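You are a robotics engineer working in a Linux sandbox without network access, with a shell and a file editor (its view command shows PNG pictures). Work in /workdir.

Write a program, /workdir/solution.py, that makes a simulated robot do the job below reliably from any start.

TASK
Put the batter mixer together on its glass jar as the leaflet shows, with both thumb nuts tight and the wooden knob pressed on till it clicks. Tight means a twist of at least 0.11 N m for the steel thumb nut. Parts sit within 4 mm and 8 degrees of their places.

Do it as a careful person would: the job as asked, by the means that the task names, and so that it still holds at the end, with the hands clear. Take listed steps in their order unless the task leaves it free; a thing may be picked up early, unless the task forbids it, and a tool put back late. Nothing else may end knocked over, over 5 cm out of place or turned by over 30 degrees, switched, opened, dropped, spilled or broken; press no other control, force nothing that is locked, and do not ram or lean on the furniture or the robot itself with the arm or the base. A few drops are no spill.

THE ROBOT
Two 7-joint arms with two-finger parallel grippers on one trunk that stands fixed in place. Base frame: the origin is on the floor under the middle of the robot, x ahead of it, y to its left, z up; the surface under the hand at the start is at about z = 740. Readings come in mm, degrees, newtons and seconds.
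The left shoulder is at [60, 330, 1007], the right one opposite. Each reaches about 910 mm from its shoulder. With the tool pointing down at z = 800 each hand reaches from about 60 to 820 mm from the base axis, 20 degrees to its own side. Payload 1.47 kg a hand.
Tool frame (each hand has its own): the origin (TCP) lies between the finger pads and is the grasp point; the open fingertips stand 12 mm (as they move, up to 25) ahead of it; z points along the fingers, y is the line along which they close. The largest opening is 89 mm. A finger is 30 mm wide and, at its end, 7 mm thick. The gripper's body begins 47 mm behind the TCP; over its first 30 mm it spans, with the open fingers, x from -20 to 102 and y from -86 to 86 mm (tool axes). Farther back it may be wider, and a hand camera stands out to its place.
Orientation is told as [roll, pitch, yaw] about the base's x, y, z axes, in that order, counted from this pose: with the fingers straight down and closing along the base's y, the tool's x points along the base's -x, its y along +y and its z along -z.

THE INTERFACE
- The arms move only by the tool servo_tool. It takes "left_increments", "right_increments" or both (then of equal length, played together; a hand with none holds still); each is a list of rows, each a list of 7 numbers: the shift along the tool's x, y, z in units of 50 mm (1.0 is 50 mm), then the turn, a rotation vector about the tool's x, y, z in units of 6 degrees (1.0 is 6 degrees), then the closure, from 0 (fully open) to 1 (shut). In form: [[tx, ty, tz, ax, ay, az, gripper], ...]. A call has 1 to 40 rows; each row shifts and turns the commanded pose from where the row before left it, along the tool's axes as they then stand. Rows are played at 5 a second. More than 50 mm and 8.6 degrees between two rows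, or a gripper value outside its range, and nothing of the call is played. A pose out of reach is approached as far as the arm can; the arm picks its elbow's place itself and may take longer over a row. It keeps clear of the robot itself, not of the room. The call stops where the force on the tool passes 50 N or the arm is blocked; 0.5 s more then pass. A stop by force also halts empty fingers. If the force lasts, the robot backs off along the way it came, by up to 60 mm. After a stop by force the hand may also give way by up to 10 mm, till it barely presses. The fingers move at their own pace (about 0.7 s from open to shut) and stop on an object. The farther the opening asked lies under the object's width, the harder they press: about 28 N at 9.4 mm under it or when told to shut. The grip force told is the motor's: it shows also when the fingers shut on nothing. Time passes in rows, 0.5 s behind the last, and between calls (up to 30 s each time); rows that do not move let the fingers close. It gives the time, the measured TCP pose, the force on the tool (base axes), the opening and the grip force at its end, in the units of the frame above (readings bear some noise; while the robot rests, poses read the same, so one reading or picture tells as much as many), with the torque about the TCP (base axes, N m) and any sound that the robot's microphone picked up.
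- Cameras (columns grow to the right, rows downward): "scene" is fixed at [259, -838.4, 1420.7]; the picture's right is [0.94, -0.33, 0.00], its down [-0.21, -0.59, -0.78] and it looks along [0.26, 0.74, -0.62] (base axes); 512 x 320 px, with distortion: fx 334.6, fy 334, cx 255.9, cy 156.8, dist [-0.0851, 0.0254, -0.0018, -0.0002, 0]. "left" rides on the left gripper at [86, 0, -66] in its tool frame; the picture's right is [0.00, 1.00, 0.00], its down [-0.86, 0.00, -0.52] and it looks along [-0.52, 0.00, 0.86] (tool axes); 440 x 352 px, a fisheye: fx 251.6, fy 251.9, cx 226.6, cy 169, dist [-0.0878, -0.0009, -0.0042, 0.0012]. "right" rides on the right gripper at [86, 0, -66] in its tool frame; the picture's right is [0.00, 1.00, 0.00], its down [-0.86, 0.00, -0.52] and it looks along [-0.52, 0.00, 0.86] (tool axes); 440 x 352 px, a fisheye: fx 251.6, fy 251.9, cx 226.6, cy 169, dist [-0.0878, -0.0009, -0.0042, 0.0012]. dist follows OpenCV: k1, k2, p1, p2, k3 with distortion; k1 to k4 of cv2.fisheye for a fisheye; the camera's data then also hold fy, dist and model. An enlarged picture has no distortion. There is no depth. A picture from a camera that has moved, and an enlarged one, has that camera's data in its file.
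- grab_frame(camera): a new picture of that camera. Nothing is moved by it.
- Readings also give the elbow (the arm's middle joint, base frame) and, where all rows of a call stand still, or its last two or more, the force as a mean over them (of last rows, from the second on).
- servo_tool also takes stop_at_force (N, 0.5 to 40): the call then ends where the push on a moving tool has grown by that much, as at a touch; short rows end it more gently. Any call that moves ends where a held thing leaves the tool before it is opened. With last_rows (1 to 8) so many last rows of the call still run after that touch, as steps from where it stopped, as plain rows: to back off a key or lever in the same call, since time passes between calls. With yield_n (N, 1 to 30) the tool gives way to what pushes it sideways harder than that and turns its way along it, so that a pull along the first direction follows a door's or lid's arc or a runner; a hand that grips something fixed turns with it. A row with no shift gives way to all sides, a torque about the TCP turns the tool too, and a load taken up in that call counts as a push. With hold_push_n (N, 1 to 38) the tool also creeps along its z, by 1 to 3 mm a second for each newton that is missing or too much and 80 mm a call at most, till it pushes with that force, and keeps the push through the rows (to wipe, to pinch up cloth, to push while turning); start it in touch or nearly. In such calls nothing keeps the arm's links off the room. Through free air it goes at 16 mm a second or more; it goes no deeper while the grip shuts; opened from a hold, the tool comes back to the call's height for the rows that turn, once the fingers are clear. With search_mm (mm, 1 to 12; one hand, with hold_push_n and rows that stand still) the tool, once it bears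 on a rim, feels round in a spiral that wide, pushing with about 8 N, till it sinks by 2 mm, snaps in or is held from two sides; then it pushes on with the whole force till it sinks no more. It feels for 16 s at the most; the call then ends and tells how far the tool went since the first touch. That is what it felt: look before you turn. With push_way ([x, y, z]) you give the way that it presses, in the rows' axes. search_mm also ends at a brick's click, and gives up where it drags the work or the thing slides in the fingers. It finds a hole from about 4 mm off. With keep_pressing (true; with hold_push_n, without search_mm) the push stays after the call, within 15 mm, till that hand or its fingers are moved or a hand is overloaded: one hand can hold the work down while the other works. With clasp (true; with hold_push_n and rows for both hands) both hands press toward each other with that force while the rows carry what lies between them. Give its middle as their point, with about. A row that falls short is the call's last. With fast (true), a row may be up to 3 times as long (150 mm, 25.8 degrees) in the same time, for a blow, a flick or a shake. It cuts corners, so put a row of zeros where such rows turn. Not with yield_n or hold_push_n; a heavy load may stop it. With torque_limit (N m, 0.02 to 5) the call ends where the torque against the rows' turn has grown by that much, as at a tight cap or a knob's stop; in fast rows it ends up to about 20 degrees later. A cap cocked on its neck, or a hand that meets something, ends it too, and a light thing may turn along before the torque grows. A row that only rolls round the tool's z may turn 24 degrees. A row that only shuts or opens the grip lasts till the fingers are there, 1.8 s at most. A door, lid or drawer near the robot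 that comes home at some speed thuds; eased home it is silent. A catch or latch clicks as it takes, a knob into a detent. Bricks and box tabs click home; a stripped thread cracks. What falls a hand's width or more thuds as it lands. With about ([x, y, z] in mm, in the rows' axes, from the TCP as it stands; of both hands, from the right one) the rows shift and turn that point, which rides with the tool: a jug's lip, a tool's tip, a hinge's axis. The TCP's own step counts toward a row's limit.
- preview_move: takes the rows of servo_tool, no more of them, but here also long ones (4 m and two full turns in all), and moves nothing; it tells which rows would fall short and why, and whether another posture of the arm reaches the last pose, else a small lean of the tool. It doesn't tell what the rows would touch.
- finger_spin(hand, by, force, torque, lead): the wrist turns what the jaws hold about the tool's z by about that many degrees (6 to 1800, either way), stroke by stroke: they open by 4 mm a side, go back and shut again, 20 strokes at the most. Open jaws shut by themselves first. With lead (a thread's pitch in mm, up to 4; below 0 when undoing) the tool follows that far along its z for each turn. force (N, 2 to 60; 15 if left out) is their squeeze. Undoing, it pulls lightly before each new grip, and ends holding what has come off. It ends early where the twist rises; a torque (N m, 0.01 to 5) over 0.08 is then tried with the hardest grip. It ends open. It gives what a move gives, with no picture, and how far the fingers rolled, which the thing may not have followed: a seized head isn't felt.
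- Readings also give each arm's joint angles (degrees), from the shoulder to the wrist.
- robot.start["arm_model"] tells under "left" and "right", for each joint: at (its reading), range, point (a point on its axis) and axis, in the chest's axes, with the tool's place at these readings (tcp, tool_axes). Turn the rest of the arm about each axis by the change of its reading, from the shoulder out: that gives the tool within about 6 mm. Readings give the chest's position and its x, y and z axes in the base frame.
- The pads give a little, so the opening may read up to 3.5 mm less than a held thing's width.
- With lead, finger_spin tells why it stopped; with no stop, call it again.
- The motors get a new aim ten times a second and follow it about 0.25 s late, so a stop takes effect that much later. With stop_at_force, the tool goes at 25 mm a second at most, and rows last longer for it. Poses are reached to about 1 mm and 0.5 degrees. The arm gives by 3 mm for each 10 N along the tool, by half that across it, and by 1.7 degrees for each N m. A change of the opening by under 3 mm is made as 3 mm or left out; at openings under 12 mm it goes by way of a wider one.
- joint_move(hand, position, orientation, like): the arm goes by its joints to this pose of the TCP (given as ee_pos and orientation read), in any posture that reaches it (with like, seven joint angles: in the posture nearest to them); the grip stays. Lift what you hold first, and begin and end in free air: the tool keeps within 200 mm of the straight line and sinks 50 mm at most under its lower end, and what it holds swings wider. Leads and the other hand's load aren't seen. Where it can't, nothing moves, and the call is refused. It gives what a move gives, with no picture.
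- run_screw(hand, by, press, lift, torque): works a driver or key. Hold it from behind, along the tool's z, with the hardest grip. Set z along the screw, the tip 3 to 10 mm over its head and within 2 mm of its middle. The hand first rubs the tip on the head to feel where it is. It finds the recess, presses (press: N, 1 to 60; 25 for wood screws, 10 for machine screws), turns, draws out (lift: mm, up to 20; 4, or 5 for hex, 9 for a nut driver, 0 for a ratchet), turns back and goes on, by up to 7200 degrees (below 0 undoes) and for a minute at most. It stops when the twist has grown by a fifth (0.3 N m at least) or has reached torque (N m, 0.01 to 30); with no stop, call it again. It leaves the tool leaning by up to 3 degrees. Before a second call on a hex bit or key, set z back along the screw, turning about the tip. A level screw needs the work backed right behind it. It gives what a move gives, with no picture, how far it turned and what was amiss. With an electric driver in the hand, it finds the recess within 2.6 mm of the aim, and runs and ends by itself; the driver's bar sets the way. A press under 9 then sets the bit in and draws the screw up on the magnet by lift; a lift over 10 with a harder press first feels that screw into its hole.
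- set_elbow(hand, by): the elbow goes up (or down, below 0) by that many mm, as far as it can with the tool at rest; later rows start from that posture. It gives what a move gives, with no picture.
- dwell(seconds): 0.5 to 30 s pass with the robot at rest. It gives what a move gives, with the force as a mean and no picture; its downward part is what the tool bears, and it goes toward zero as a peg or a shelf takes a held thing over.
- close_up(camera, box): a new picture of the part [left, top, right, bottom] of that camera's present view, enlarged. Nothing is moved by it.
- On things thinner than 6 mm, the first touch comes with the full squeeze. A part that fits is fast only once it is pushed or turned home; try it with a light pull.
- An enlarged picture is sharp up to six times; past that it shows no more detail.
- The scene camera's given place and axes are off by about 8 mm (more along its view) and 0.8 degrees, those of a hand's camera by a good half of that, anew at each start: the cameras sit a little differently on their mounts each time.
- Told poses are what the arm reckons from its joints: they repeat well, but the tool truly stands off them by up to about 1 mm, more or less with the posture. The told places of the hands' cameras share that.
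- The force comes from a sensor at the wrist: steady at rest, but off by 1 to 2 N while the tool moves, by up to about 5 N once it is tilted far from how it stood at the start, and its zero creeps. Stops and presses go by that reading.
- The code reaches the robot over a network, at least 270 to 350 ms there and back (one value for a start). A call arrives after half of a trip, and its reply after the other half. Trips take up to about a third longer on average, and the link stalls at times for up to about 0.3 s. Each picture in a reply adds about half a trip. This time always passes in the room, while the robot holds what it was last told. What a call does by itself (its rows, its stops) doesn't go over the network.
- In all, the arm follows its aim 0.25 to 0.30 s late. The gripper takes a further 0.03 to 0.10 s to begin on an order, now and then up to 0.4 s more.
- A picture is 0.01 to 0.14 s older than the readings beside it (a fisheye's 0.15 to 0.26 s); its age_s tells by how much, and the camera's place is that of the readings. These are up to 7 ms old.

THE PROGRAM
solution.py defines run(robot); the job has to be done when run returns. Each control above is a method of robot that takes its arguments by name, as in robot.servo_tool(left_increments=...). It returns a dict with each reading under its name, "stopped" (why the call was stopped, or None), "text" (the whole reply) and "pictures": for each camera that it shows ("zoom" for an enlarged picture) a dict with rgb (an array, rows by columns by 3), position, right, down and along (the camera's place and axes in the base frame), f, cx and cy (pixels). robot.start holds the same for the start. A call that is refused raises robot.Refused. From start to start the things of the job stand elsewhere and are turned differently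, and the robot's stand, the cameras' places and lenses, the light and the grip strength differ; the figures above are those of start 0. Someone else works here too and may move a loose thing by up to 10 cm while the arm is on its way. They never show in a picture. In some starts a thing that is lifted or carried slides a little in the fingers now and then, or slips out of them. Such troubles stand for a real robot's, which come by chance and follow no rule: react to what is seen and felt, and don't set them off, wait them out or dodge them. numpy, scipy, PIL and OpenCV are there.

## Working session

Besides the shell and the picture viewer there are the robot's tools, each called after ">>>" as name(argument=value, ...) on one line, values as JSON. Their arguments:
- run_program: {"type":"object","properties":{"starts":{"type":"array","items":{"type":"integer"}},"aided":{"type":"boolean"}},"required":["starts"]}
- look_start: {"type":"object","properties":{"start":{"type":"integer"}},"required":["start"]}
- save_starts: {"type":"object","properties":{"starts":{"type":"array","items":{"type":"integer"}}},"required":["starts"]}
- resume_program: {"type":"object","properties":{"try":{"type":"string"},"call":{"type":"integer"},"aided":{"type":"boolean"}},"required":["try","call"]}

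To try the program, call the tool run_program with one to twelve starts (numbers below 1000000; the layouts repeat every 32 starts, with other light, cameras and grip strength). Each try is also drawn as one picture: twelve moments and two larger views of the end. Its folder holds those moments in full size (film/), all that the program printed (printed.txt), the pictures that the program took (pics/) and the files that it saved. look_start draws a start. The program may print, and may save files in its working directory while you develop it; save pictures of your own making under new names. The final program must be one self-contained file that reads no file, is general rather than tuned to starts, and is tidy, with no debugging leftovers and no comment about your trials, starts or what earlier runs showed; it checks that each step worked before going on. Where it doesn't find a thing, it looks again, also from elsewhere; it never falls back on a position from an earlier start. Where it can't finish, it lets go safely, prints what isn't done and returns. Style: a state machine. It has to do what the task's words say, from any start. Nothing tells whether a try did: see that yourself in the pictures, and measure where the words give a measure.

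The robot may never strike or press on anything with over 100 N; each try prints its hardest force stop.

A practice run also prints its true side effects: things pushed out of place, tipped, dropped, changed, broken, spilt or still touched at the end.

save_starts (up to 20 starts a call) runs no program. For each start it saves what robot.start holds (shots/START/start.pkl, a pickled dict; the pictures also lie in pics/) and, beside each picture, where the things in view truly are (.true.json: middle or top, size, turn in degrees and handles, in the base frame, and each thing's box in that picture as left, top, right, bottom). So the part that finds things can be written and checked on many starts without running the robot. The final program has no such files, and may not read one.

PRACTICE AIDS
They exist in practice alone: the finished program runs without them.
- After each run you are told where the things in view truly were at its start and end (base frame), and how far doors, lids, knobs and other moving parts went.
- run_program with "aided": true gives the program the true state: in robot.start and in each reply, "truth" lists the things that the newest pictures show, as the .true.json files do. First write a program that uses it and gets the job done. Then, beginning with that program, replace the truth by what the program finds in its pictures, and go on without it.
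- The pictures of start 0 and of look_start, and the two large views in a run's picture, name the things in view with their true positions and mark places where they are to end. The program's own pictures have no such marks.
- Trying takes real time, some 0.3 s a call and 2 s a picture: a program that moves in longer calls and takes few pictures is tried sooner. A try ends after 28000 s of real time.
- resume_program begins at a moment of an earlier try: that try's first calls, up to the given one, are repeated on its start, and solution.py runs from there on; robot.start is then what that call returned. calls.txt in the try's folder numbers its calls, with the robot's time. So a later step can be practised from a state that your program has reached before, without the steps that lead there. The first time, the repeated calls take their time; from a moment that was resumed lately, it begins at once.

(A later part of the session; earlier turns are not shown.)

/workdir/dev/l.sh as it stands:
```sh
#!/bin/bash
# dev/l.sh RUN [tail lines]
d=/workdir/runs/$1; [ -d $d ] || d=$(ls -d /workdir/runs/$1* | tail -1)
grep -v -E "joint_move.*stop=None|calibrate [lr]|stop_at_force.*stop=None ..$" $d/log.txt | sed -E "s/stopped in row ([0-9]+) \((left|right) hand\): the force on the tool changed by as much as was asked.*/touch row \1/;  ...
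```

```bash
cd /workdir; cat dev/debug.py; cat dev/load.py; cat dev/dry.py; cat dev/fits.py dev/pick.py
```

```text
# ======== dev layer
import pickle, os, time, sys, traceback, json
np.set_printoptions(precision=2, suppress=True, linewidth=200)
CFG = json.load(open('/workdir/dev/cfg.json'))
N = dict(calls=0, fit=0, t0=time.time())
JOB = [None]
LOG = open('log.txt', 'w')
def log(*a): print(*a, file=LOG, flush=True)
_call = Link.call
def call(self, control, **kw):
    try: s = _call(self, control, **kw)
    except Trouble as t: log('   refused', t); raise
    N['calls'] += 1
    r = self.reply
    snd = r.get('sound') or r.get('sounds')
    extra = {k: v for k, v in kw.items() if 'increments' not in k and k not in ('position', 'orientation', 'like', 'box', 'camera')}
    if s or control not in ('servo_tool', 'close_up') or extra or 'heard' in r['text']:
        h = kw.get('hand') or ('left' if 'left_increments' in kw else 'right')
        log(f"   #{N['calls']} {control} {h} {extra} pos {np.array(r[h+'_ee_pos'])} F {np.array(r[h+'_force'])} M {np.array(r[h+'_wrist_torque'])} gap {r[h+'_finger_gap']} stop={s}",
            [l for l in r['text'].split('\n') if 'heard' in l or 'olled' in l])
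    N['last'] = r['text']
    if CFG.get('text') and control in CFG['text']: log(r['text'])
    for k in [k for k in r if 'times;' in k or 'stopped in' in k]: del r[k]
    return s
Link.call = call
_go = Arm.go
def go(self, T, gap=None):
    t = time.time()
    try: _go(self, T, gap)
    except Blocked as b:
        log(f"   #{N['calls']} blocked {self.name} {b} from {self.tool[:3, 3]} to {T[:3, 3]} {T[:3, 2]} {T[:3, 0]}"); dump(JOB[0], 'blocked', (self.name, T)); raise
Arm.go = go
_ln = Arm.line
def line(self, *a, **k):
    s = _ln(self, *a, **k); T = a[-1]; e = self.tool[:3, 3] - self.aim[:3, 3]
    if norm(e) > 1.8 or turn_between(self.tool, self.aim) > .7: log(f"   #{N['calls']} off {self.name} {e} {turn_between(self.tool, self.aim):.1f} at {T[:3, 3]}", [l[:200] for l in N['last'].split('\n') if 'reach' in l or 'would' in l], self.joints if norm(e) > 8 else '')
    return s
Arm.line = line
def overlay(tag, views, kind, T, a):
    N['fit'] += 1
    ims = []
    for v in views[:3]:
        im = v.rgb.copy()
        for u in v.visible(kind.shape, T)[1]: im[int(round(u[1])), int(round(u[0]))] = (255, 0, 0) if 'red' not in kind.name else (0, 255, 255)
        ims.append(cv2.resize(im, (440, 440)))
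    os.makedirs('fit', exist_ok=True)
    cv2.imwrite(f"fit/{N['fit']:03d}.jpg", np.hstack(ims)[:, :, ::-1], [1, 92])
def wrap_fit(f):
    def g(views, kind, x, *a, **k):
        t = time.time(); score, T = f(views, kind, x, *a, **k)
        who = sys._getframe(1).f_code.co_name
        if sys._getframe(2).f_code.co_name in ('examine', 'track_held') or who == 'track_held': return score, T
        overlay(who, views, kind, T, score)
        d = ''
        if isinstance(x, Prior):
            A = x.about[:3, :3]; d = f" d {(apply(T, kind.core) - apply(x.T, kind.core)) @ A} r {rotvec(T[:3, :3] @ x.T[:3, :3].T) @ A}"
        log(f"  fit{N['fit']} {who} {views[0].name[0]} {kind.name} a={score:.2f} core {apply(T, kind.core)} tilt {angle(T[:3, 2], Z):.1f} yaw {bearing(T[:3, 0]):.1f}{d}")
        if CFG.get('keep', 1): pickle.dump((f.__name__, who, [(v.name, dict(rgb=cv2.imencode('.png', v.rgb)[1], **v.lens), v.told, v.camera, [(NAMES.get(id(s), 'finger'), at) for s, at in v.screens]) for v in views], kind.name, x if not isinstance(x, Prior) else (x.T, x.spread, x.about), a, k, score, T), open(f"fit/{N['fit']:03d}.pkl", 'wb'))
        return score, T
    return g
NAMES = {id(k.shape): n for n, k in kit().items()}
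recognise, track, seek = wrap_fit(recognise), wrap_fit(track), wrap_fit(seek)
_th = track_held
def track_held(view, kind, E, pads):
    score, T = _th(view, kind, E, pads); overlay('', [view], kind, T, score); A = pads[:3, :3]
    log(f"  fit{N['fit']} held {view.name[0]} {kind.name} a={score:.2f} core {apply(T, kind.core)} d {(apply(T @ inv(E), pads[:3, 3]) - pads[:3, 3]) @ A} r {rotvec(T[:3, :3] @ E[:3, :3].T) @ A}")
    v = view; pickle.dump(('held', '', [(v.name, dict(rgb=cv2.imencode('.png', v.rgb)[1], **v.lens), v.told, v.camera, [(NAMES.get(id(s), 'finger'), at) for s, at in v.screens])], kind.name, E, (pads,), {}, score, T), open(f"fit/{N['fit']:03d}.pkl", 'wb'))
    return score, T
_cal = calibrate
def calibrate(kind, S):
    D, z, T, s = _cal(kind, S); log('  calibrated', len(S), D[:3, 3], rotvec(D[:3, :3]), np.degrees(z), T[:3, 3], 'stray %.2f' % s, 'a=%.2f' % agreement([x[0] for x in S], kind.shape, T)); return D, z, T, s
_pp = plan_pick
def plan_pick(world, arms, thing, *a):
    t = time.time(); p = _pp(world, arms, thing, *a)
    if p: T = thing.T @ p[2].T; log(f"  plan {p[1].name} cost {p[0]:.1f} gcost {p[2].cost:.1f} tilt {angle(T[:3, 2], -Z):.0f} side {bearing(T[:3, 0]):.0f} pitch {angle(p[2].T[:3, 2], -Z):.0f} g {p[2].T[:3, 3]} room {Obstacles(world, None, thing).from_hand(T, p[3]):.1f} open {p[3] - p[2].width:.0f} {time.time() - t:.1f}s")
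    else: log(f'  plan none {time.time() - t:.1f}s')
    return p
_ts = Job.take_stock
def take_stock(self, survey):
    pickle.dump({t: (v.name, dict(rgb=cv2.imencode('.png', v.rgb)[1], **v.lens), v.told, v.camera, []) for t, v in survey.views.items()}, open(f'survey{self.surveys}.pkl', 'wb'))
    _ts(self, survey)
    log('  stock', '; '.join(f'{t.kind.name} {t.core[0]:.0f},{t.core[1]:.0f}' for t in self.world.things()), 'board', self.world.board[:3, 3], 'leaf', len(self.world.sheet) and self.world.sheet[24])
Job.take_stock = take_stock
class P(pickle.Pickler):
    def persistent_id(self, o):
        if isinstance(o, Kind): return ('kind', o.name)
        if isinstance(o, Step): return ('step', o.label)
        if isinstance(o, Link): return ('link', 0)
        if isinstance(o, Job): return ('job', 0)
        if isinstance(o, type) and globals().get(o.__name__) is o: return ('cls', o.__name__)
class U(pickle.Unpickler):
    def persistent_load(self, i):
        return {'kind': lambda: kit()[i[1]], 'step': lambda: [s for s in STEPS if s.label == i[1]][0], 'link': lambda: JOB[0].link, 'job': lambda: JOB[0], 'cls': lambda: globals()[i[1]]}[i[0]]()
def dump(self, name, extra=None):
    os.makedirs('state', exist_ok=True)
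    keep = [a.postures for a in self.arms]
    for a in self.arms: a.postures = {}
    self.extra = extra
    with open(f"state/{N['calls']}_{name}.pkl", 'wb') as f: P(f).dump((name, dict(self.__dict__), {k: v for k, v in self.link.reply.items() if k != 'pictures'}, N['fit']))
    for a, k in zip(self.arms, keep): a.postures = k
_adv = Job.advance
def advance(self, state):
    name = state.__name__; label = self.todo[0].label if self.todo else 'end'
    log(f"== #{N['calls']} t={self.link.reply['time_s']:.0f} real={time.time() - N['t0']:.0f} {label}: {name}")
    dump(self, name)
    if CFG.get('stop') in (f'{label}:{name}', label): return None
    if CFG.get('hook') and CFG['hook'][0] == f'{label}:{name}':
        exec(open(CFG['hook'][1]).read(), globals()); return hook(self)
    return _adv(self, state)
Job.advance = advance
_rec = Job.recover
def recover(self, t):
    N['troubles'] = N.get('troubles', 0) + 1
    log('!! ', [f.name for f in traceback.extract_tb(t.__traceback__)][1:], t)
    if N['troubles'] > CFG.get('troubles', 99): return None
    return _rec(self, t)
Job.recover = recover
def run(robot):
    if CFG.get('resume'):
        job = JOB[0] = Job.__new__(Job); job.link = Link(robot)
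        name, d, reply, N['fit'] = U(open(CFG['resume'], 'rb')).load()
        job.fastened = None; job.doubts = 0; job.__dict__.update(d); job.link.reply = {**reply, **robot.start}
        N['calls'] = int(os.path.basename(CFG['resume']).split('_')[0])
        if CFG.get('patch'): exec(CFG['patch'])
        state = getattr(job, CFG.get('state') or name)
        while state is not None: state = job.advance(state)
    else:
        JOB[0] = Job(robot); JOB[0].run()
import glob,pickle,time,json,os,sys
for _f in sorted(glob.glob('/workdir/src/*.py')): exec(compile(open(_f).read(),_f,'exec'),globals())
np.set_printoptions(precision=2,suppress=True,linewidth=170)
def truth(s):
    seen={}
    for c in ['scene','left','right']:
        for t in json.load(open(f'/workdir/shots/{s%32}/pics/000_{c}.true.json'))['things']:
            seen[(t['name'],tuple(t['centre']))]=t
    return list(seen.values())
def sheet(name,ims,n=4):
    ims=list(ims)
    while len(ims)%n: ims.append(ims[0]*0)
    cv2.imwrite(name,np.vstack([np.hstack(ims[i:i+n]) for i in range(0,len(ims),n)])[:,:,::-1])
def mkview(name,pic,told,cam,scr):
    p=dict(pic);p['rgb']=cv2.imdecode(p['rgb'],1);p.update(position=told[:3,3],right=told[:3,0],down=told[:3,1],along=told[:3,2])
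    return View(p,name,told,inv(told)@cam,[(kit()[n].shape if n in kit() else finger_shape(),at) for n,at in scr])
def rundir(run):
    return f'/workdir/runs/{run}' if os.path.isdir(f'/workdir/runs/{run}') else sorted(glob.glob(f'/workdir/runs/{run}*'))[-1]
def loadfit(run,n):
    run=rundir(run)
    f,who,V,kind,x,a,k,score,T=pickle.load(open(f'{run}/fit/{n:03d}.pkl','rb'))
    return [mkview(*v) for v in V],kit()[kind],(Prior(*x) if isinstance(x,tuple) else x),a,score,T
def dots(v,shape,T,z=2,col=(255,0,0),im=None):
    im=cv2.resize(v.rgb,None,fx=z,fy=z,interpolation=cv2.INTER_CUBIC) if im is None else im
    for u in v.visible(shape,T)[1]: cv2.circle(im,tuple(np.round((u+.5)*z-.5).astype(int)),1,col,-1)
    return im
def loadstate(run,name):
    run=rundir(run)
    job=Job.__new__(Job);link=Link.__new__(Link)
    class U(pickle.Unpickler):
        def persistent_load(self,i):
            return {'kind':lambda:kit()[i[1]],'step':lambda:[s for s in STEPS if s.label==i[1]][0],'link':lambda:link,'job':lambda:job,'cls':lambda:globals()[i[1]]}[i[0]]()
    n,d,reply,_=U(open(f'{run}/state/{name}.pkl','rb')).load()
    job.__dict__.update(d);link.reply=reply
    for a in job.arms:
        a.__dict__.setdefault('zeros',np.zeros(7));a.__dict__.setdefault('shunned',[]);a.chain.__dict__.setdefault('column',balls(a.chain.shoulder - 270 * Z, a.chain.shoulder, 110, 5))
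    return job
"""Planning-only dry run with ideal perception. usage: dry.py seed start..."""
exec(open('/workdir/dev/load.py').read())
import traceback
NAME={'wire beater':'beater','cream gear plate':'plate','small brass gear':'brass gear','large red gear':'red gear','green bridge':'bridge','green crank':'crank','steel thumb nut':'thumb nut','wooden crank knob':'knob','glass mixer jar':'jar'}
class Fake:
    class Refused(Exception): pass
    def __init__(s,start): s.start=start;s.n=0;s.t=0;s.width={}
    def bind(s,job):
        s.job=job;s.arm={a.name:a for a in job.arms};s.q={a.name:a.joints for a in job.arms};s.T={a.name:a.tool for a in job.arms};s.cmd=dict(s.T);s.gap={n:88.8 for n in s.T}
        s.off={n:inv(s.arm[n].chain.forward(s.q[n])[0])@s.T[n] for n in s.T}
    def reply(s):
        s.n+=1;r={'stopped':None,'pictures':{}}
        for n,T in s.T.items():
            r[n+'_ee_pos']=T[:3,3];r[n+'_orientation']=Rotation.from_matrix(T[:3,:3]@TOOL_AT_REST).as_euler('xyz',degrees=True);r[n+'_joint angles']=s.q[n];r[n+'_finger_gap']=s.gap[n]
        return r
    def servo_tool(s,**k):
        n='left' if 'left_increments' in k else 'right';rows=k[n+'_increments'];assert 1<=len(rows)<=40
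        for r in rows:
            r=np.array(r);assert norm(r[:3])<=1.0001 and norm(r[3:6])*6<=8.6,r
            s.cmd[n]=s.cmd[n]@pose(r[:3]*50,turn(r[3:6],norm(r[3:6])*6));q=s.arm[n].chain.descend(s.cmd[n],s.q[n],relax=False);s.t+=.2
            if q is not None: s.q[n],s.T[n]=q,s.cmd[n]
        s.cmd[n]=s.T[n];g=88.8*(1-rows[-1][6]);s.t+=1
        if g>s.gap[n]+1: s.width[n]=0
        s.gap[n]=max(g,s.width.get(n,0));return s.reply()
    def joint_move(s,hand,position,orientation,like):
        s.T[hand]=s.cmd[hand]=pose(position,Rotation.from_euler('xyz',orientation,degrees=True).as_matrix()@TOOL_AT_REST);s.q[hand]=np.array(like);s.t+=4;return s.reply()
def layout(start,rng,w):
    tr=truth(start);b=[t for t in tr if 'board' in t['name']][0];w.board=pose([*b['centre'][:2],752])
    jar=np.array([t for t in tr if 'jar' in t['name']][0]['centre'])
    w.built['jar']=Thing(kit()['jar'],pose([*jar[:2],752],turn(Z,-90)))
    far=max(t['centre'][0]+30 for t in tr if 'board' not in t['name'] and abs(t['centre'][1]-jar[1])<240)
    w.set_leaflet(pose([max(far,jar[0]+rng.uniform(200,240)),jar[1]+rng.uniform(-30,30),740],turn(Y,LEAFLET_LEAN-90)))
    for y in (255,172): w.loose.append(Thing(kit()['stand'],pose([jar[0]+90,jar[1]+y,752])))
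    for t in sorted(tr,key=lambda t:t['tilt']>10):
        if NAME.get(t['name'],'jar')=='jar': continue
        k=kit()[NAME[t['name']]];mid=(k.shape.edges[:,0].min(0)+k.shape.edges[:,0].max(0))/2*[0,0,1];best=None
        tree=cKDTree(np.vstack([x.cloud for x in w.things()]))
        for _ in range(60):
            R=turn(Z,t['yaw']) if t['tilt']<3 else turn(Z,rng.uniform(0,360))@turn(Y,t['tilt'])@turn(Z,(45*(t['tilt']<101) if k.name=='beater' else 0 if k.name=='crank' else rng.uniform(0,360)))
            T=pose(t['centre']-R@mid,R);c=apply(T,k.cloud);sc=min(tree.query(c)[0].min()-2,0)-max(0,abs(w.headroom(c).min())-1.5)*(k.name!='bridge')
            if best is None or sc>best[0]: best=(sc,T)
            if sc==0: break
        T=best[1];T=shifted(T,Z*max(0,-(apply(T,k.cloud)[:,2]-w.support(apply(T,k.cloud))).min()))
        w.loose.append(Thing(k,T))
        if k.name=='bridge': w.loose.append(Thing(kit()['rails'],T))
def survey(s):
    if s.surveys==0:
        for arm in s.arms:
            s.use(arm)
            for row,y in enumerate(TILES[arm.name]):
                for x in (265,515,765)[::1-2*(row%2)]:
                    eye=np.array([np.clip(x,400,600),np.clip(y,-450,450),1160.0]);R=downward(0,16+np.degrees(np.arctan2(x-eye[0],400)));arm.go(pose(eye-R@arm.mount[:3,3],R),FULL_GAP)
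        layout(START,RNG,s.world)
        for t in s.world.things(): t.doubt=SURVEY_DOUBT
    s.surveys+=1;return s.calibrate
def ideal(views,kind,*a,**k): return 1.0,[t for t in JOB.world.things() if t.kind is kind and norm(t.core-a[0])<1][0].T
recognise=identify=ideal
calibrate=lambda kind,S:(np.eye(4),np.zeros(7),S[0][2],0);agreement=lambda *a:1.0
seek=lambda views,kind,prior,*a:(1.0,prior.T)
track_held=lambda view,kind,E,pads:(1.0,E)
Arm.look=lambda s,*a:setattr(s.link.robot,'n',s.link.robot.n+1)
_take=Job.take
def take(s,arm,grasp,spread): s.link.robot.width[arm.name]=grasp.width;_take(s,arm,grasp,spread)
def locate(s,views,label):
    part,step=s.world.built[label],[x for x in STEPS if x.label==label][0];return 1.0,min(s.goals(step),key=lambda g:turn_between(g,part.T))
def screw(s,arm,nut,gap,torque): s.fastened=True;NOTE.append('held' if torque==TIGHT else 'UNHELD')
def bear(s,T,force,enough=None): s.lower(T);s.link.sounds='snap';return force
Job.survey,Job.take,Job.locate,Job.screw_down,Arm.bear_down=survey,take,locate,screw,bear
_rec=Job.recover
def recover(s,t):
    NOTE.append(f"!!{s.step.label}:{'.'.join(f.name for f in traceback.extract_tb(t.__traceback__)[1:3])}:{t}");s.troubles+=1
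    return None if s.troubles>3 else s.choose
Job.recover=recover
_adv=Job.advance
def advance(s,state):
    if state.__name__=='park': NOTE.append('park:'+s.step.label)
    if state.__name__=='pick' and s.grasp.width==5.8: NOTE.append('pin')
    return _adv(s,state)
Job.advance=advance
_print=print;print=lambda *a,**k:None
def dry(start,seed):
    global START,RNG,JOB,NOTE
    START,RNG,NOTE=start,np.random.default_rng([seed,start]),[];t=time.time()
    r=Fake(pickle.load(open(f'/workdir/shots/{start}/start.pkl','rb')));JOB=Job(r);r.bind(JOB)
    try: JOB.run()
    except Exception: NOTE.append(traceback.format_exc()[-260:])
    _print(start,seed,'OK ' if not JOB.todo else 'FAIL '+JOB.step.label,f'calls {r.n} t {r.t:.0f} cpu {time.time()-t:.0f}',NOTE,flush=True)
if __name__=='__main__':
    for s in sys.argv[2:]: dry(int(s),int(sys.argv[1]))
import sys,cv2,numpy as np,glob
run=(glob.glob(f'/workdir/runs/{sys.argv[1]}') or sorted(glob.glob(f'/workdir/runs/{sys.argv[1]}*')))[-1];ims=[]
for n in sys.argv[2:]:
    im=cv2.imread(f'{run}/fit/{int(n):03d}.jpg')
    for i in range(im.shape[1]//440):
        t=im[:,440*i:440*i+440].copy();cv2.putText(t,n,(4,18),0,.6,(255,255,255),2);ims.append(t)
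w=min(4,len(ims))
while len(ims)%w: ims.append(ims[0]*0)
cv2.imwrite('/workdir/dev/m.png',np.vstack([np.hstack(ims[i:i+w]) for i in range(0,len(ims),w)]))
"""dev/pick.py run:fit run:fit ... -> first view of each fit with dots, in dev/m.png"""
exec(open('/workdir/dev/load.py').read())
ims=[]
for a in sys.argv[2:]:
    run,n,*i=a.split(':');V,k,x,_,s,T=loadfit(run,int(n));v=V[int(i[0]) if i else 0]
    im=cv2.resize(dots(v,k.shape,T,2) if a[-1]!='-' else v.rgb,(480,480),interpolation=cv2.INTER_AREA);cv2.putText(im,f'{a[4:]} {s:.2f}',(3,16),0,.6,(0,255,255),2);ims.append(im)
sheet('dev/m.png',ims,int(sys.argv[1]))
```

```bash
cd /workdir; dev/l.sh 033_start20 400 200 | grep -v "  fit.* calibrate" | cut -c1-330 | head -120
```

```text
== #0 t=0 real=0 beater 1: survey
 #20 off left [2.2 0.76 -2. ] 0.6 at [400. 561.04 1100. ] [] 
 stock plate 334,206; red gear 219,-391; bridge 420,-276; crank 346,-211; brass gear 490,-250; brass gear 573,-190; beater 501,215; beater 560,24; thumb nut 471,-352; thumb nut 452,-461; knob 256,-274
== #32 t=56 real=135 beater 1: calibrate
!! ['calibrate', 'refute'] the plate is not where it seemed to be
== #58 t=147 real=217 beater 1: survey
 stock plate 336,205; red gear 220,-389; bridge 421,-275; crank 345,-207; brass gear 566,-189; brass gear 493,-247; beater 504,210; beater 563,20; thumb nut 453,-461; thumb nut 473,-353; knob 256,-275
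== #89 t=200 real=313 beater 1: calibrate
!! ['calibrate', 'refute'] the plate is not where it seemed to be
== #118 t=293 real=411 beater 1: survey
 #137 off left [0. -1.24 -1.8 ] 0.2 at [400. 561.04 1100. ] [] 
 stock plate 335,210; red gear 220,-391; bridge 419,-277; crank 344,-210; brass gear 490,-253; brass gear 566,-198; beater 501,221; beater 561,28; thumb nut 471,-352; thumb nut 451,-461; knob 257,-274
== #149 t=346 real=498 beater 1: calibrate
!! ['calibrate', 'refute'] the plate is not where it seemed to be
== #178 t=435 real=586 beater 1: survey
 stock plate 177,-395; red gear 237,-360; bridge 419,-276; crank 346,-211; brass gear 489,-250; brass gear 566,-191; beater 502,216; beater 560,25; thumb nut 470,-353; thumb nut 451,-461; knob 256,-27
== #209 t=488 real=664 beater 1: calibrate
 #211 off left [-1.92 0.11 -3.15] 0.5 at [426.42 -278.91 892.85] [] 
 calibrated 9 [5.51 1.79 12.26] [-0.22 -0.13 0.08] [-0. -0.1 0.02 0.09 0.07 -0.04 -0.03] [419.69 -280.09 760.62] stray 0.82 a=0.87
!! ['calibrate', 'refute'] the plate is not where it seemed to be
== #273 t=658 real=822 beater 1: survey
 #287 off left [-1.59 -0.2 -1.4 ] 0.4 at [311.49 91.45 1098.43] [] 
 stock rails 420,-280; plate 595,5; red gear 220,-389; bridge 422,-276; crank 345,-207; brass gear 567,-187; brass gear 490,-247; beater 498,208; beater 489,241; thumb nut 454,-462; thumb nut 474,-354
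== #305 t=713 real=907 beater 1: calibrate
 calibrated 10 [3.64 -0.88 -8.67] [-0.39 0.11 0.21] [-0. 0.04 -0.12 -0.03 0.09 -0.14 0.04] [420.4 -280.1 759.42] stray 0.31 a=0.85
== #329 t=782 real=971 beater 1: choose
== #329 t=782 real=971 beater 1: find
 #330 off right [2.44 -0.17 0.48] 0.2 at [400. -560.96 1100. ] [] 
 fit61 identify l beater a=0.56 core [496.26 211.41 773.38] tilt 91.4 yaw 101.3
 fit62 identify l beater a=0.30 core [488.7 245.82 774.15] tilt 89.9 yaw -175.4
== #339 t=803 real=993 beater 1: plan
 plan none 1.1s
 plan none 0.4s
!! ['plan'] no grasp reaches the beater
== #339 t=803 real=999 beater 1: choose
== #339 t=803 real=999 beater 1: find
 fit63 identify l beater a=0.28 core [487.48 244.11 772.7 ] tilt 92.2 yaw -78.2
!! ['find', 'refute'] the beater is not where it seemed to be
== #343 t=819 real=1014 beater 1: survey
 #362 off left [-0.75 1.53 -1.02] 0.2 at [400. 561.04 1100. ] [] 
 #363 off right [-1.73 -0.56 -0.37] 0.3 at [311.43 -450.38 1097.48] [] 
 stock rails 420,-280; plate 704,78; red gear 220,-394; bridge 420,-280; crank 347,-212; brass gear 491,-255; brass gear 569,-200; beater 495,213; beater 553,20; thumb nut 453,-466; thumb nut 473,-356
== #374 t=874 real=1098 beater 1: calibrate
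== #374 t=874 real=1098 beater 1: choose
== #374 t=874 real=1098 beater 1: find
 fit64 identify l beater a=0.53 core [496.04 211.48 773.48] tilt 91.2 yaw 87.2
== #379 t=904 real=1123 beater 1: plan
 plan left cost 3.2 gcost 0.0 tilt 1 side 104 pitch 90 g [-5.55 0. 45. ] room 30.0 open 11 0.8s
== #379 t=904 real=1128 beater 1: pick
 fit65 take l beater a=0.55 core [495.88 211.01 773.65] tilt 91.3 yaw 119.0 d [-0.15 -0.47 0.17] r [-0.09 0.71 0.04]
 fit66 held l beater a=0.49 core [495.7 212.18 818.81] d [0.14 -0.19 -0.22] r [-0.07 -0.28 0.35]
== #389 t=929 real=1150 beater 1: hand_over
 fit67 held l beater a=0.52 core [351.34 176.09 885.99] d [-0.09 0.03 0.36] r [-0.02 0.13 -0.13]
 #393 off right [2.1 1.73 1.62] 0.7 at [345.53 111.16 979.46] [] 
 fit68 take r beater a=0.53 core [351.04 176.64 885.2 ] tilt 35.1 yaw -89.0 d [-0.3 0.55 -0.79] r [0.32 -0.51 0.29]
 #402 off left [1.96 -2.08 2.81] 0.5 at [400. 561.04 1100. ] [] 
 fit69 held r beater a=0.50 core [350.52 176.74 884.73] d [-0.23 0.08 0.15] r [-0.1 0.2 -0.94]
== #403 t=962 real=1191 beater 1: fit
 fit70 inspect r jar a=0.67 core [415.54 -80.18 764.08] tilt 0.1 yaw -90.1 d [1.18 -0.46 0.08] r [0.08 -0.01 -0.13]
 fit71 inspect r jar a=0.67 core [415.53 -80.19 764.08] tilt 0.1 yaw -90.1
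 fit72 held r beater a=0.53 core [400.21 -54.04 938.25] d [0.13 -0.12 -0.21] r [0.07 0.41 1.14]
 #417 right {saf: 5} pos [399.3 -59.9 895.6] F [0.8 0. 0.5] M [0.03 0.21 0. ] gap 5.9 stop=touch row 18
 #419 right {saf: 5} pos [400. -59.7 895.5] F [0.7 0.1 0.2] M [0.02 0.16 0.01] gap 5.9 stop=touch row 5
 #421 right {saf: 5} pos [399.3 -59.8 895.4] F [0.8 0. 0.4] M [0.03 0.19 0. ] gap 5.9 stop=touch row 6
 #423 right {saf: 5} pos [399.4 -59.7 895.6] F [0.8 0. 0.2] M [0.04 0.15 0. ] gap 5.9 stop=touch row 5
 #425 right {saf: 5} pos [398.1 -59.7 895.5] F [1.1 0.1 0.4] M [0.04 0.12 0.01] gap 5.9 stop=touch row 5
 #427 right {saf: 5} pos [398.5 -61.5 895.4] F [0.8 0. 0.3] M [0.09 0.11 0. ] gap 5.9 stop=touch row 6
 #429 right {saf: 5} pos [399.7 -60.4 895.3] F [0.7 -0.2 0. ] M [0.02 0.14 0. ] gap 5.9 stop=touch row 6
 #431 right {saf: 5} pos [400.2 -59.8 895.3] F [0.4 -0.3 0.3] M [0.03 0.15 0.01] gap 5.9 stop=touch row 6
 #433 right {saf: 5} pos [399.9 -58.9 895.5] F [0.9 -0.2 0.1] M [0.06 0.2 0. ] gap 5.9 stop=touch row 5
 #435 right {saf: 5} pos [398.9 -58.4 895.4] F [1. 0. 0.2] M [0. 0.16 0. ] gap 5.9 stop=touch row 6
 #437 right {saf: 5} pos [398.5 -58.6 895.6] F [1. -0.1 0.4] M [0.02 0.15 0. ] gap 5.9 stop=touch row 6
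 #439 right {saf: 5} pos [397.9 -60.1 895.2] F [1. 0.5 0.4] M [0.04 0.16 0. ] gap 5.9 stop=touch row 6
 #441 right {saf: 5} pos [399.3 -61.4 895.1] F [0.9 0. 0.6] M [0.02 0.18 0. ] gap 5.9 stop=touch row 6
 #443 right {saf: 5} pos [399.2 -60.9 895.1] F [0.7 0.1 0.2] M [0.04 0.15 0. ] gap 5.9 stop=touch row 6
 #445 right {saf: 5} pos [400.4 -60.5 895.3] F [0.4 0.2 0.1] M [0.04 0.15 0.01] gap 5.9 stop=touch row 6
!! ['fit'] the beater does not go on
== #446 t=1054 real=1366 beater 1: choose
== #446 t=1054 real=1366 beater 1: fit
 fit73 inspect r jar a=0.67 core [415.69 -80.16 763.95] tilt 0.1 yaw -90.2 d [-0.03 0.15 -0.13] r [-0.1 0.07 -0.07]
 fit74 held r beater a=0.49 core [399.24 -53.65 936.99] d [0.1 -0.09 0.18] r [0.16 0.92 0.04]
 #457 right {saf: 5} pos [399.5 -60.2 895.3] F [1. -0.1 0.3] M [0.06 0.18 0.01] gap 5.9 stop=touch row 18
 #459 right {saf: 5} pos [399.8 -59.3 895.2] F [1. -0.1 0.1] M [0.03 0.17 0. ] gap 5.9 stop=touch row 5
 #461 right {saf: 5} pos [398.8 -58.7 895.1] F [0.9 -0.4 0.2] M [0.05 0.17 0. ] gap 5.9 stop=touch row 6
 #463 right {saf: 5} pos [398.5 -58.3 895. ] F [1. -0.1 0.2] M [0.04 0.21 0. ] gap 5.9 stop=touch row 6
 #465 right {saf: 5} pos [398.7 -59.5 895.2] F [0.8 -0.1 0.1] M [0.07 0.15 0.01] gap 5.9 stop=touch row 6
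 #467 right {saf: 5} pos [398.5 -59.6 895. ] F [0.9 -0.2 0.3] M [0.06 0.2 0. ] gap 5.9 stop=touch row 6
 #469 right {saf: 5} pos [399.5 -59.7 895.1] F [0.9 -0.2 0.1] M [0.08 0.22 0. ] gap 5.9 stop=touch row 6
 #471 right {saf: 5} pos [400.1 -58.5 895.4] F [0.9 -0.4 0.1] M [0.04 0.24 0. ] gap 5.9 stop=touch row 6
 #473 right {saf: 5} pos [399.5 -58.1 895. ] F [1. -0.4 0. ] M [0.07 0.21 0. ] gap 5.9 stop=touch row 6
 #475 right {saf: 5} pos [398.8 -57.8 895.1] F [1.3 -0.4 0.1] M [0.06 0.23 0. ] gap 5.9 stop=touch row 6
 #477 right {saf: 5} pos [397.9 -57.8 895. ] F [1. -0.4 0.3] M [0.04 0.2 0. ] gap 5.9 stop=touch row 6
 #479 right {saf: 5} pos [397.7 -59.6 895.1] F [1.6 -0.1 0.1] M [0.08 0.19 0. ] gap 5.9 stop=touch row 6
 #481 right {saf: 5} pos [398.2 -60.5 895.3] F [1.3 -0.2 0.3] M [0.1 0.17 0. ] gap 5.9 stop=touch row 6
 #483 right {saf: 5} pos [399.1 -60.4 895.1] F [1.1 -0.4 0.2] M [0.03 0.19 0.01] gap 5.9 stop=touch row 6
 #485 right {saf: 5} pos [400. -60.2 895.2] F [0.8 -0.2 0. ] M [0.04 0.22 0. ] gap 5.9 stop=touch row 5
!! ['fit'] the beater does not go on
== #486 t=1140 real=1521 beater 1: choose
== #486 t=1140 real=1521 beater 1: fit
 fit75 inspect r jar a=0.67 core [415.7 -80.31 764.07] tilt 0.0 yaw -90.3 d [0.15 0. 0.12] r [0.01 -0.02 -0.08]
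 fit76 held r beater a=0.50 core [399.66 -53.69 936.62] d [-0.01 0.05 0.4 ] r [0.04 0.41 0.36]
 #497 right {saf: 5} pos [399.6 -61. 894.9] F [0.9 0. 0.4] M [0.08 0.27 0. ] gap 5.9 stop=touch row 18
 #499 right {saf: 5} pos [400.5 -59.3 895.2] F [0.6 -0.3 -0.2] M [0.03 0.28 0.01] gap 5.9 stop=touch row 5
 #501 right {saf: 5} pos [400.3 -58.5 894.8] F [1. -0.5 0.1] M [0.05 0.32 0.01] gap 5.9 stop=touch row 6
 #503 right {saf: 5} pos [400.2 -57.8 895. ] F [1. -0.5 0.1] M [0.12 0.25 0. ] gap 5.9 stop=touch row 6
 #505 right {saf: 5} pos [399.3 -59.4 895. ] F [1.2 -0.1 0. ] M [0.11 0.23 0. ] gap 5.9 stop=touch row 6
 #507 right {saf: 5} pos [399.8 -59.9 895. ] F [1. -0.2 0.3] M [0.11 0.25 0. ] gap 5.9 stop=touch row 6
 #509 right {saf: 5} pos [399.9 -59.8 894.9] F [0.9 -0.4 0. ] M [0.07 0.3 0. ] gap 5.9 stop=touch row 5
 #511 right {saf: 5} pos [401.4 -58.5 894.9] F [0.3 -0.2 0.1] M [0.03 0.35 0.01] gap 5.9 stop=touch row 5
 #513 right {saf: 5} pos [400.6 -58.4 894.9] F [0.9 -0.1 -0.5] M [0.07 0.28 0.01] gap 5.9 stop=touch row 5
 #515 right {saf: 5} pos [399.9 -57.6 894.7] F [1.2 -0.4 -0.3] M [0.05 0.28 0. ] gap 5.9 stop=touch row 5
 #517 right {saf: 5} pos [398.8 -58.2 894.9] F [1.3 0. 0. ] M [0.03 0.23 0. ] gap 5.9 stop=touch row 6
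 #519 right {saf: 5} pos [398.9 -59.4 894.9] F [1.5 0.1 0. ] M [0.07 0.26 0. ] gap 5.9 stop=touch row 6
 #521 right {saf: 5} pos [399.7 -60.6 894.8] F [1.2 -0.1 0.1] M [0.07 0.27 0. ] gap 5.9 stop=touch row 6
 #523 right {saf: 5} pos [400.4 -60.5 894.9] F [1.2 -0.2 0.1] M [0.05 0.28 0.01] gap 5.9 stop=touch row 6
 #525 right {saf: 5} pos [401.1 -59.7 894.9] F [0.8 -0.1 -0.1] M [0.06 0.33 0. ] gap 5.9 stop=touch row 6
!! ['fit'] the beater does not go on
== #526 t=1226 real=1669 beater 1: choose
== #526 t=1226 real=1669 beater 1: fit
 fit77 inspect r jar a=0.67 core [416. -80.13 764.19] tilt 0.1 yaw -90.3 d [-0.18 0.3 0.12] r [0.01 0.03 -0.03]
```

```bash
cd /workdir; dev/l.sh 033_start13 900 260 | grep -B8 -A3 "^!!" | cut -c1-260 | head -60; echo; dev/l.sh 033_start12 900 260 | grep -B10 -A3 "^!!" | cut -c1-260 | head -70
```

```text
== #145 t=348 real=491 beater 2: find
 fit33 identify l beater a=0.53 core [633.54 216.05 771.62] tilt 106.1 yaw 24.0
 fit34 identify l stand a=0.68 core [655.25 275.63 764.28] tilt 0.1 yaw 1.0
== #151 t=359 real=512 beater 2: plan
 plan left cost 2.6 gcost 0.4 tilt 14 side 21 pitch 120 g [-7.81 0. 47.42] room 6.5 open 11 2.5s
== #151 t=359 real=524 beater 2: pick
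 fit35 take l beater a=0.53 core [632.64 215.32 771.84] tilt 106.2 yaw 22.4 d [-0.9 -0.73 0.23] r [-0.29 -0.31 -0.28]
 #158 left {saf: 6} pos [647.2 219.4 793. ] F [-0.6 0.2 1.2] M [0.06 -0.12 0.01] gap 54.4 stop=touch row 12
!! ['pick', 'take'] the fingers met something beside the beater
== #159 t=385 real=546 beater 2: survey
 #185 off right [0.27 1.5 1.01] 0.6 at [572.41 -410.5 1054.78] [] 
 stock rails 570,-180; plate 678,373; red gear 673,-289; bridge 572,-182; crank 402,-3; brass gear 519,-104; brass gear 696,144; beater 636,212; thumb nut 545,-296; thumb nut 366,-273; knob 677,-34; stand 655,276; jar 565,20; beater 549,46 board [544.58 19.99 
--
 #193 off right [-2.24 -0.69 -2.11] 0.5 at [400. -561.17 1100. ] [] 
 fit36 identify l beater a=0.52 core [633.27 215.77 771.74] tilt 106.1 yaw 22.2
 fit37 identify l stand a=0.66 core [655.03 275.37 764.76] tilt 0.1 yaw 2.4
== #199 t=476 real=660 beater 2: plan
 plan left cost 2.7 gcost 0.4 tilt 14 side 21 pitch 120 g [-7.81 0. 47.42] room 6.3 open 11 0.7s
== #199 t=476 real=661 beater 2: pick
 fit38 take l beater a=0.53 core [632.83 215.35 771.89] tilt 106.2 yaw 21.2 d [-0.44 -0.43 0.15] r [-0.16 -0.22 -0.24]
 #206 left {saf: 6} pos [647.1 220.6 792.7] F [-1.5 0.5 1.8] M [-0.02 -0.17 -0.01] gap 54.4 stop=touch row 12
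!! ['pick', 'take'] the fingers met something beside the beater
== #207 t=498 real=679 beater 2: survey
 #209 off left [1.77 -0.26 2.02] 0.5 at [311.54 411.2 1098.02] [] 
 #227 off left [-1.39 -1.31 0.75] 0.4 at [400. 560.83 1100. ] [] 

== #0 t=0 real=1 beater 1: survey
 stock plate 455,157; red gear 702,-369; bridge 621,-176; crank 473,-19; brass gear 665,-96; brass gear 418,-45; beater 613,254; beater 723,149; thumb nut 531,-252; thumb nut 635,-367; knob 408,-47; stand 700,277; jar 610,22 board [591.49 22.77 752. ] leaf [80
== #32 t=60 real=135 beater 1: calibrate
 calibrated 10 [-0.65 -1.16 -4.99] [0.48 0.24 -0.03] [0. 0.02 0.04 -0.06 -0.07 -0.07 0.03] [460.91 155.14 757.52] stray 0.28 a=0.75
 #56 off right [-1.17 1.87 1. ] 0.3 at [629.07 -175.27 891.9 ] [] 
 calibrated 10 [0.93 -2.23 3.3 ] [-0.45 0.25 0.02] [-0. -0.04 0.05 0.08 -0.05 0.03 -0.02] [618.11 -180.07 761.14] stray 0.40 a=0.38
!! ['calibrate'] the right camera's views of the bridge do not agree
== #79 t=194 real=269 beater 1: survey
 #99 off left [1.58 1.87 0.75] 0.3 at [400. 561.04 1100. ] [] 
 stock plate 461,155; red gear 701,-371; bridge 622,-181; crank 479,-21; brass gear 669,-96; brass gear 414,-48; beater 621,251; beater 730,145; thumb nut 532,-253; thumb nut 637,-375; knob 411,-119; stand 705,276; jar 614,21 board [591.49 22.77 752. ] leaf [8
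--
 #341 right {saf: 5} pos [600.2 41.3 913.1] F [-0.6 -0.5 0.3] M [0.06 -0.09 0.01] gap 22.4 stop=touch row 6
 #343 right {saf: 5} pos [600.8 42. 912.9] F [-0.6 -0.1 0.2] M [0. -0.09 0.01] gap 22.4 stop=touch row 7
 #345 right {saf: 5} pos [599.5 43.5 913.1] F [-0.3 -0.4 0.2] M [0.05 -0.05 0. ] gap 22.4 stop=touch row 6
 #347 right {saf: 5} pos [599.6 43. 913. ] F [-0.3 -0.3 0.4] M [0.04 -0.05 0. ] gap 22.4 stop=touch row 6
 #349 right {saf: 5} pos [597.4 42.9 912.9] F [-0.4 -0.4 0.1] M [0.05 -0.06 0.01] gap 22.4 stop=touch row 7
 #351 right {saf: 5} pos [598.3 41.2 912.9] F [-0.3 -0.3 0.3] M [0.05 -0.06 0.01] gap 22.4 stop=touch row 6
 #353 right {saf: 5} pos [598.2 40.8 912.8] F [-0.4 -0.3 0.6] M [0.02 -0.06 0.01] gap 22.4 stop=touch row 6
 #355 right {saf: 5} pos [600.4 40.1 913.1] F [-0.6 -0.4 0.4] M [0.04 -0.08 0. ] gap 22.4 stop=touch row 6
 #356 off right [-1.33 -0.66 -1.19] 0.8 at [600.65 41.72 916.23] [] 
 #357 right {saf: 5} pos [601. 41.4 913. ] F [-0.8 -0.5 0.4] M [0.06 -0.12 0. ] gap 22.4 stop=touch row 6
!! ['fit'] the brass gear does not go on
== #358 t=826 real=1168 brass gear 1: choose
== #358 t=826 real=1168 brass gear 1: fit
 fit67 inspect r plate a=0.74 core [618.17 21.32 868.44] tilt 0.1 yaw -90.1 d [0.51 1.29 -0.04] r [-0.02 -0. -0.58]
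```

```bash
cd /workdir; grep "calibrate l" runs/033_start20/log.txt | head -12 | cut -c1-120; python3 dev/pick.py 4 033_start20:1 033_start20:2 033_start20:3 033_start20:4 033_start20:70 033_start20:70:1 033_start20:72 033_start20:74
```

```text
  fit1 calibrate l plate a=0.47 core [336.18 206.64 770.25] tilt 0.9 yaw -82.4
  fit2 calibrate l plate a=0.29 core [323.34 204.84 770.28] tilt 4.2 yaw -65.5
  fit3 calibrate l plate a=0.28 core [318.62 203.48 765.24] tilt 2.8 yaw 121.7
  fit4 calibrate l plate a=0.42 core [332.56 201.89 774.3 ] tilt 0.6 yaw -80.3
  fit5 calibrate l plate a=0.28 core [332.4  199.03 764.24] tilt 4.1 yaw -77.8
  fit6 calibrate l plate a=0.28 core [324.69 192.83 767.19] tilt 3.3 yaw 124.2
  fit7 calibrate l plate a=0.30 core [326.28 199.81 770.35] tilt 2.5 yaw -77.5
  fit8 calibrate l plate a=0.57 core [332.72 200.64 775.95] tilt 4.6 yaw -97.9
  fit9 calibrate l plate a=0.18 core [333.86 194.68 765.67] tilt 3.6 yaw 121.1
  fit10 calibrate l plate a=0.38 core [322.42 196.26 766.9 ] tilt 4.8 yaw -79.8
  fit11 calibrate l plate a=0.36 core [334.51 205.66 769.12] tilt 1.8 yaw -66.6
  fit12 calibrate l plate a=0.29 core [323.03 204.85 768.53] tilt 1.3 yaw -78.7
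```

View /workdir/dev/m.png

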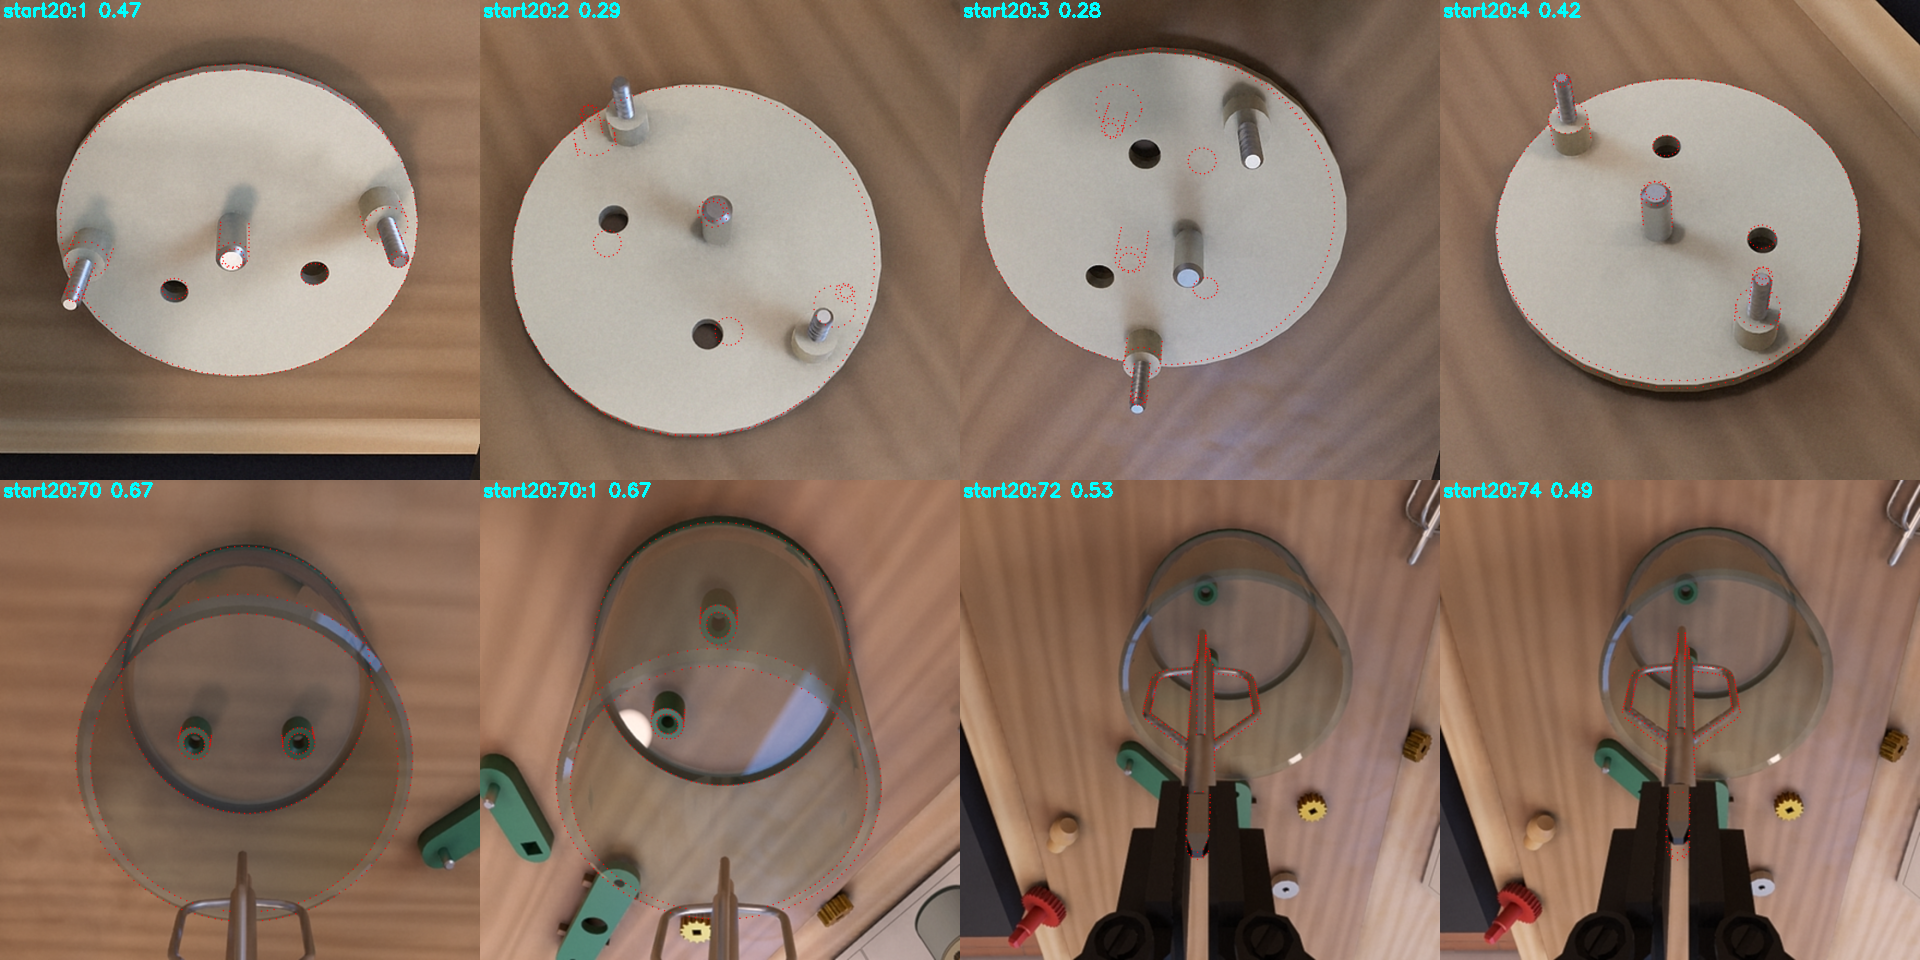

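```bash
cd /workdir; for s in 5 14 15 16 20 23; do echo "--- $s"; grep -E "^== .*beater.*(plan|park)|plan (none|left|right)|identify.*beater|^!!" runs/033_start$s/log.txt | head -34 | cut -c1-150 | grep -B3 -A1 -E "plan none|gcost [5-9]" | head -24; done
```

```text
--- 5
--- 14
--- 15
  fit21 identify r beater a=0.47 core [691.07 -14.62 765.81] tilt 91.9 yaw 85.4
== #86 t=222 real=308 beater 1: plan
  plan none 3.1s
  plan none 1.6s
!!  ['plan'] no grasp reaches the beater
--
  plan left cost 3.2 gcost 0.0 tilt 1 side 62 pitch 105 g [-5.36  0.   43.56] room 27.6 open 11 4.0s
  fit33 identify r beater a=0.50 core [691.56 -14.87 766.74] tilt 92.6 yaw 85.7
== #149 t=369 real=536 beater 2: plan
  plan none 1.8s
  plan none 3.3s
!!  ['plan'] no grasp reaches the beater
--- 16
  fit21 identify l beater a=0.50 core [609.67 260.18 771.24] tilt 106.4 yaw 74.1
== #94 t=233 real=309 beater 1: plan
  plan left cost 9.7 gcost 6.4 tilt 1 side 75 pitch 105 g [-4.48  0.    0.52] room 14.5 open 11 3.7s
!!  ['hand_over', 'take'] the beater has been moved
--
  plan left cost 5.1 gcost 1.1 tilt 15 side 135 pitch 75 g [-9.71  9.71 42.47] room 30.0 open 11 0.8s
  fit43 identify l beater a=0.58 core [717.03  74.75 759.45] tilt 92.4 yaw 177.3
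== #313 t=756 real=1105 beater 2: plan
  plan none 0.1s
  plan none 0.1s
!!  ['plan'] no grasp reaches the beater
  fit44 identify l beater a=0.54 core [716.77  74.69 759.59] tilt 92.1 yaw 177.2
== #317 t=769 real=1124 beater 2: plan
  plan none 0.1s
  plan none 0.2s
!!  ['plan'] no grasp reaches the beater
  fit45 identify l beater a=0.56 core [716.84  74.91 759.36] tilt 92.0 yaw 177.2
== #320 t=776 real=1134 beater 2: plan
  plan none 0.1s
  plan none 0.1s
!!  ['plan'] no grasp reaches the beater
--- 20
  fit61 identify l beater a=0.56 core [496.26 211.41 773.38] tilt 91.4 yaw 101.3
  fit62 identify l beater a=0.30 core [488.7  245.82 774.15] tilt 89.9 yaw -175.4
== #339 t=803 real=993 beater 1: plan
  plan none 1.1s
  plan none 0.4s
!!  ['plan'] no grasp reaches the beater
--- 23
  plan left cost 3.0 gcost 0.0 tilt 3 side -1 pitch 90 g [-5.55  0.   45.  ] room 30.0 open 11 5.5s
  fit33 identify l beater a=0.48 core [634.42 217.19 755.89] tilt 90.1 yaw -156.3
== #146 t=351 real=522 beater 2: plan
  plan left cost 10.3 gcost 7.5 tilt 21 side -70 pitch 75 g [-8.66 14.99  6.36] room 9.4 open 11 2.3s
!!  ['hand_over', 'take'] the beater has been moved
```

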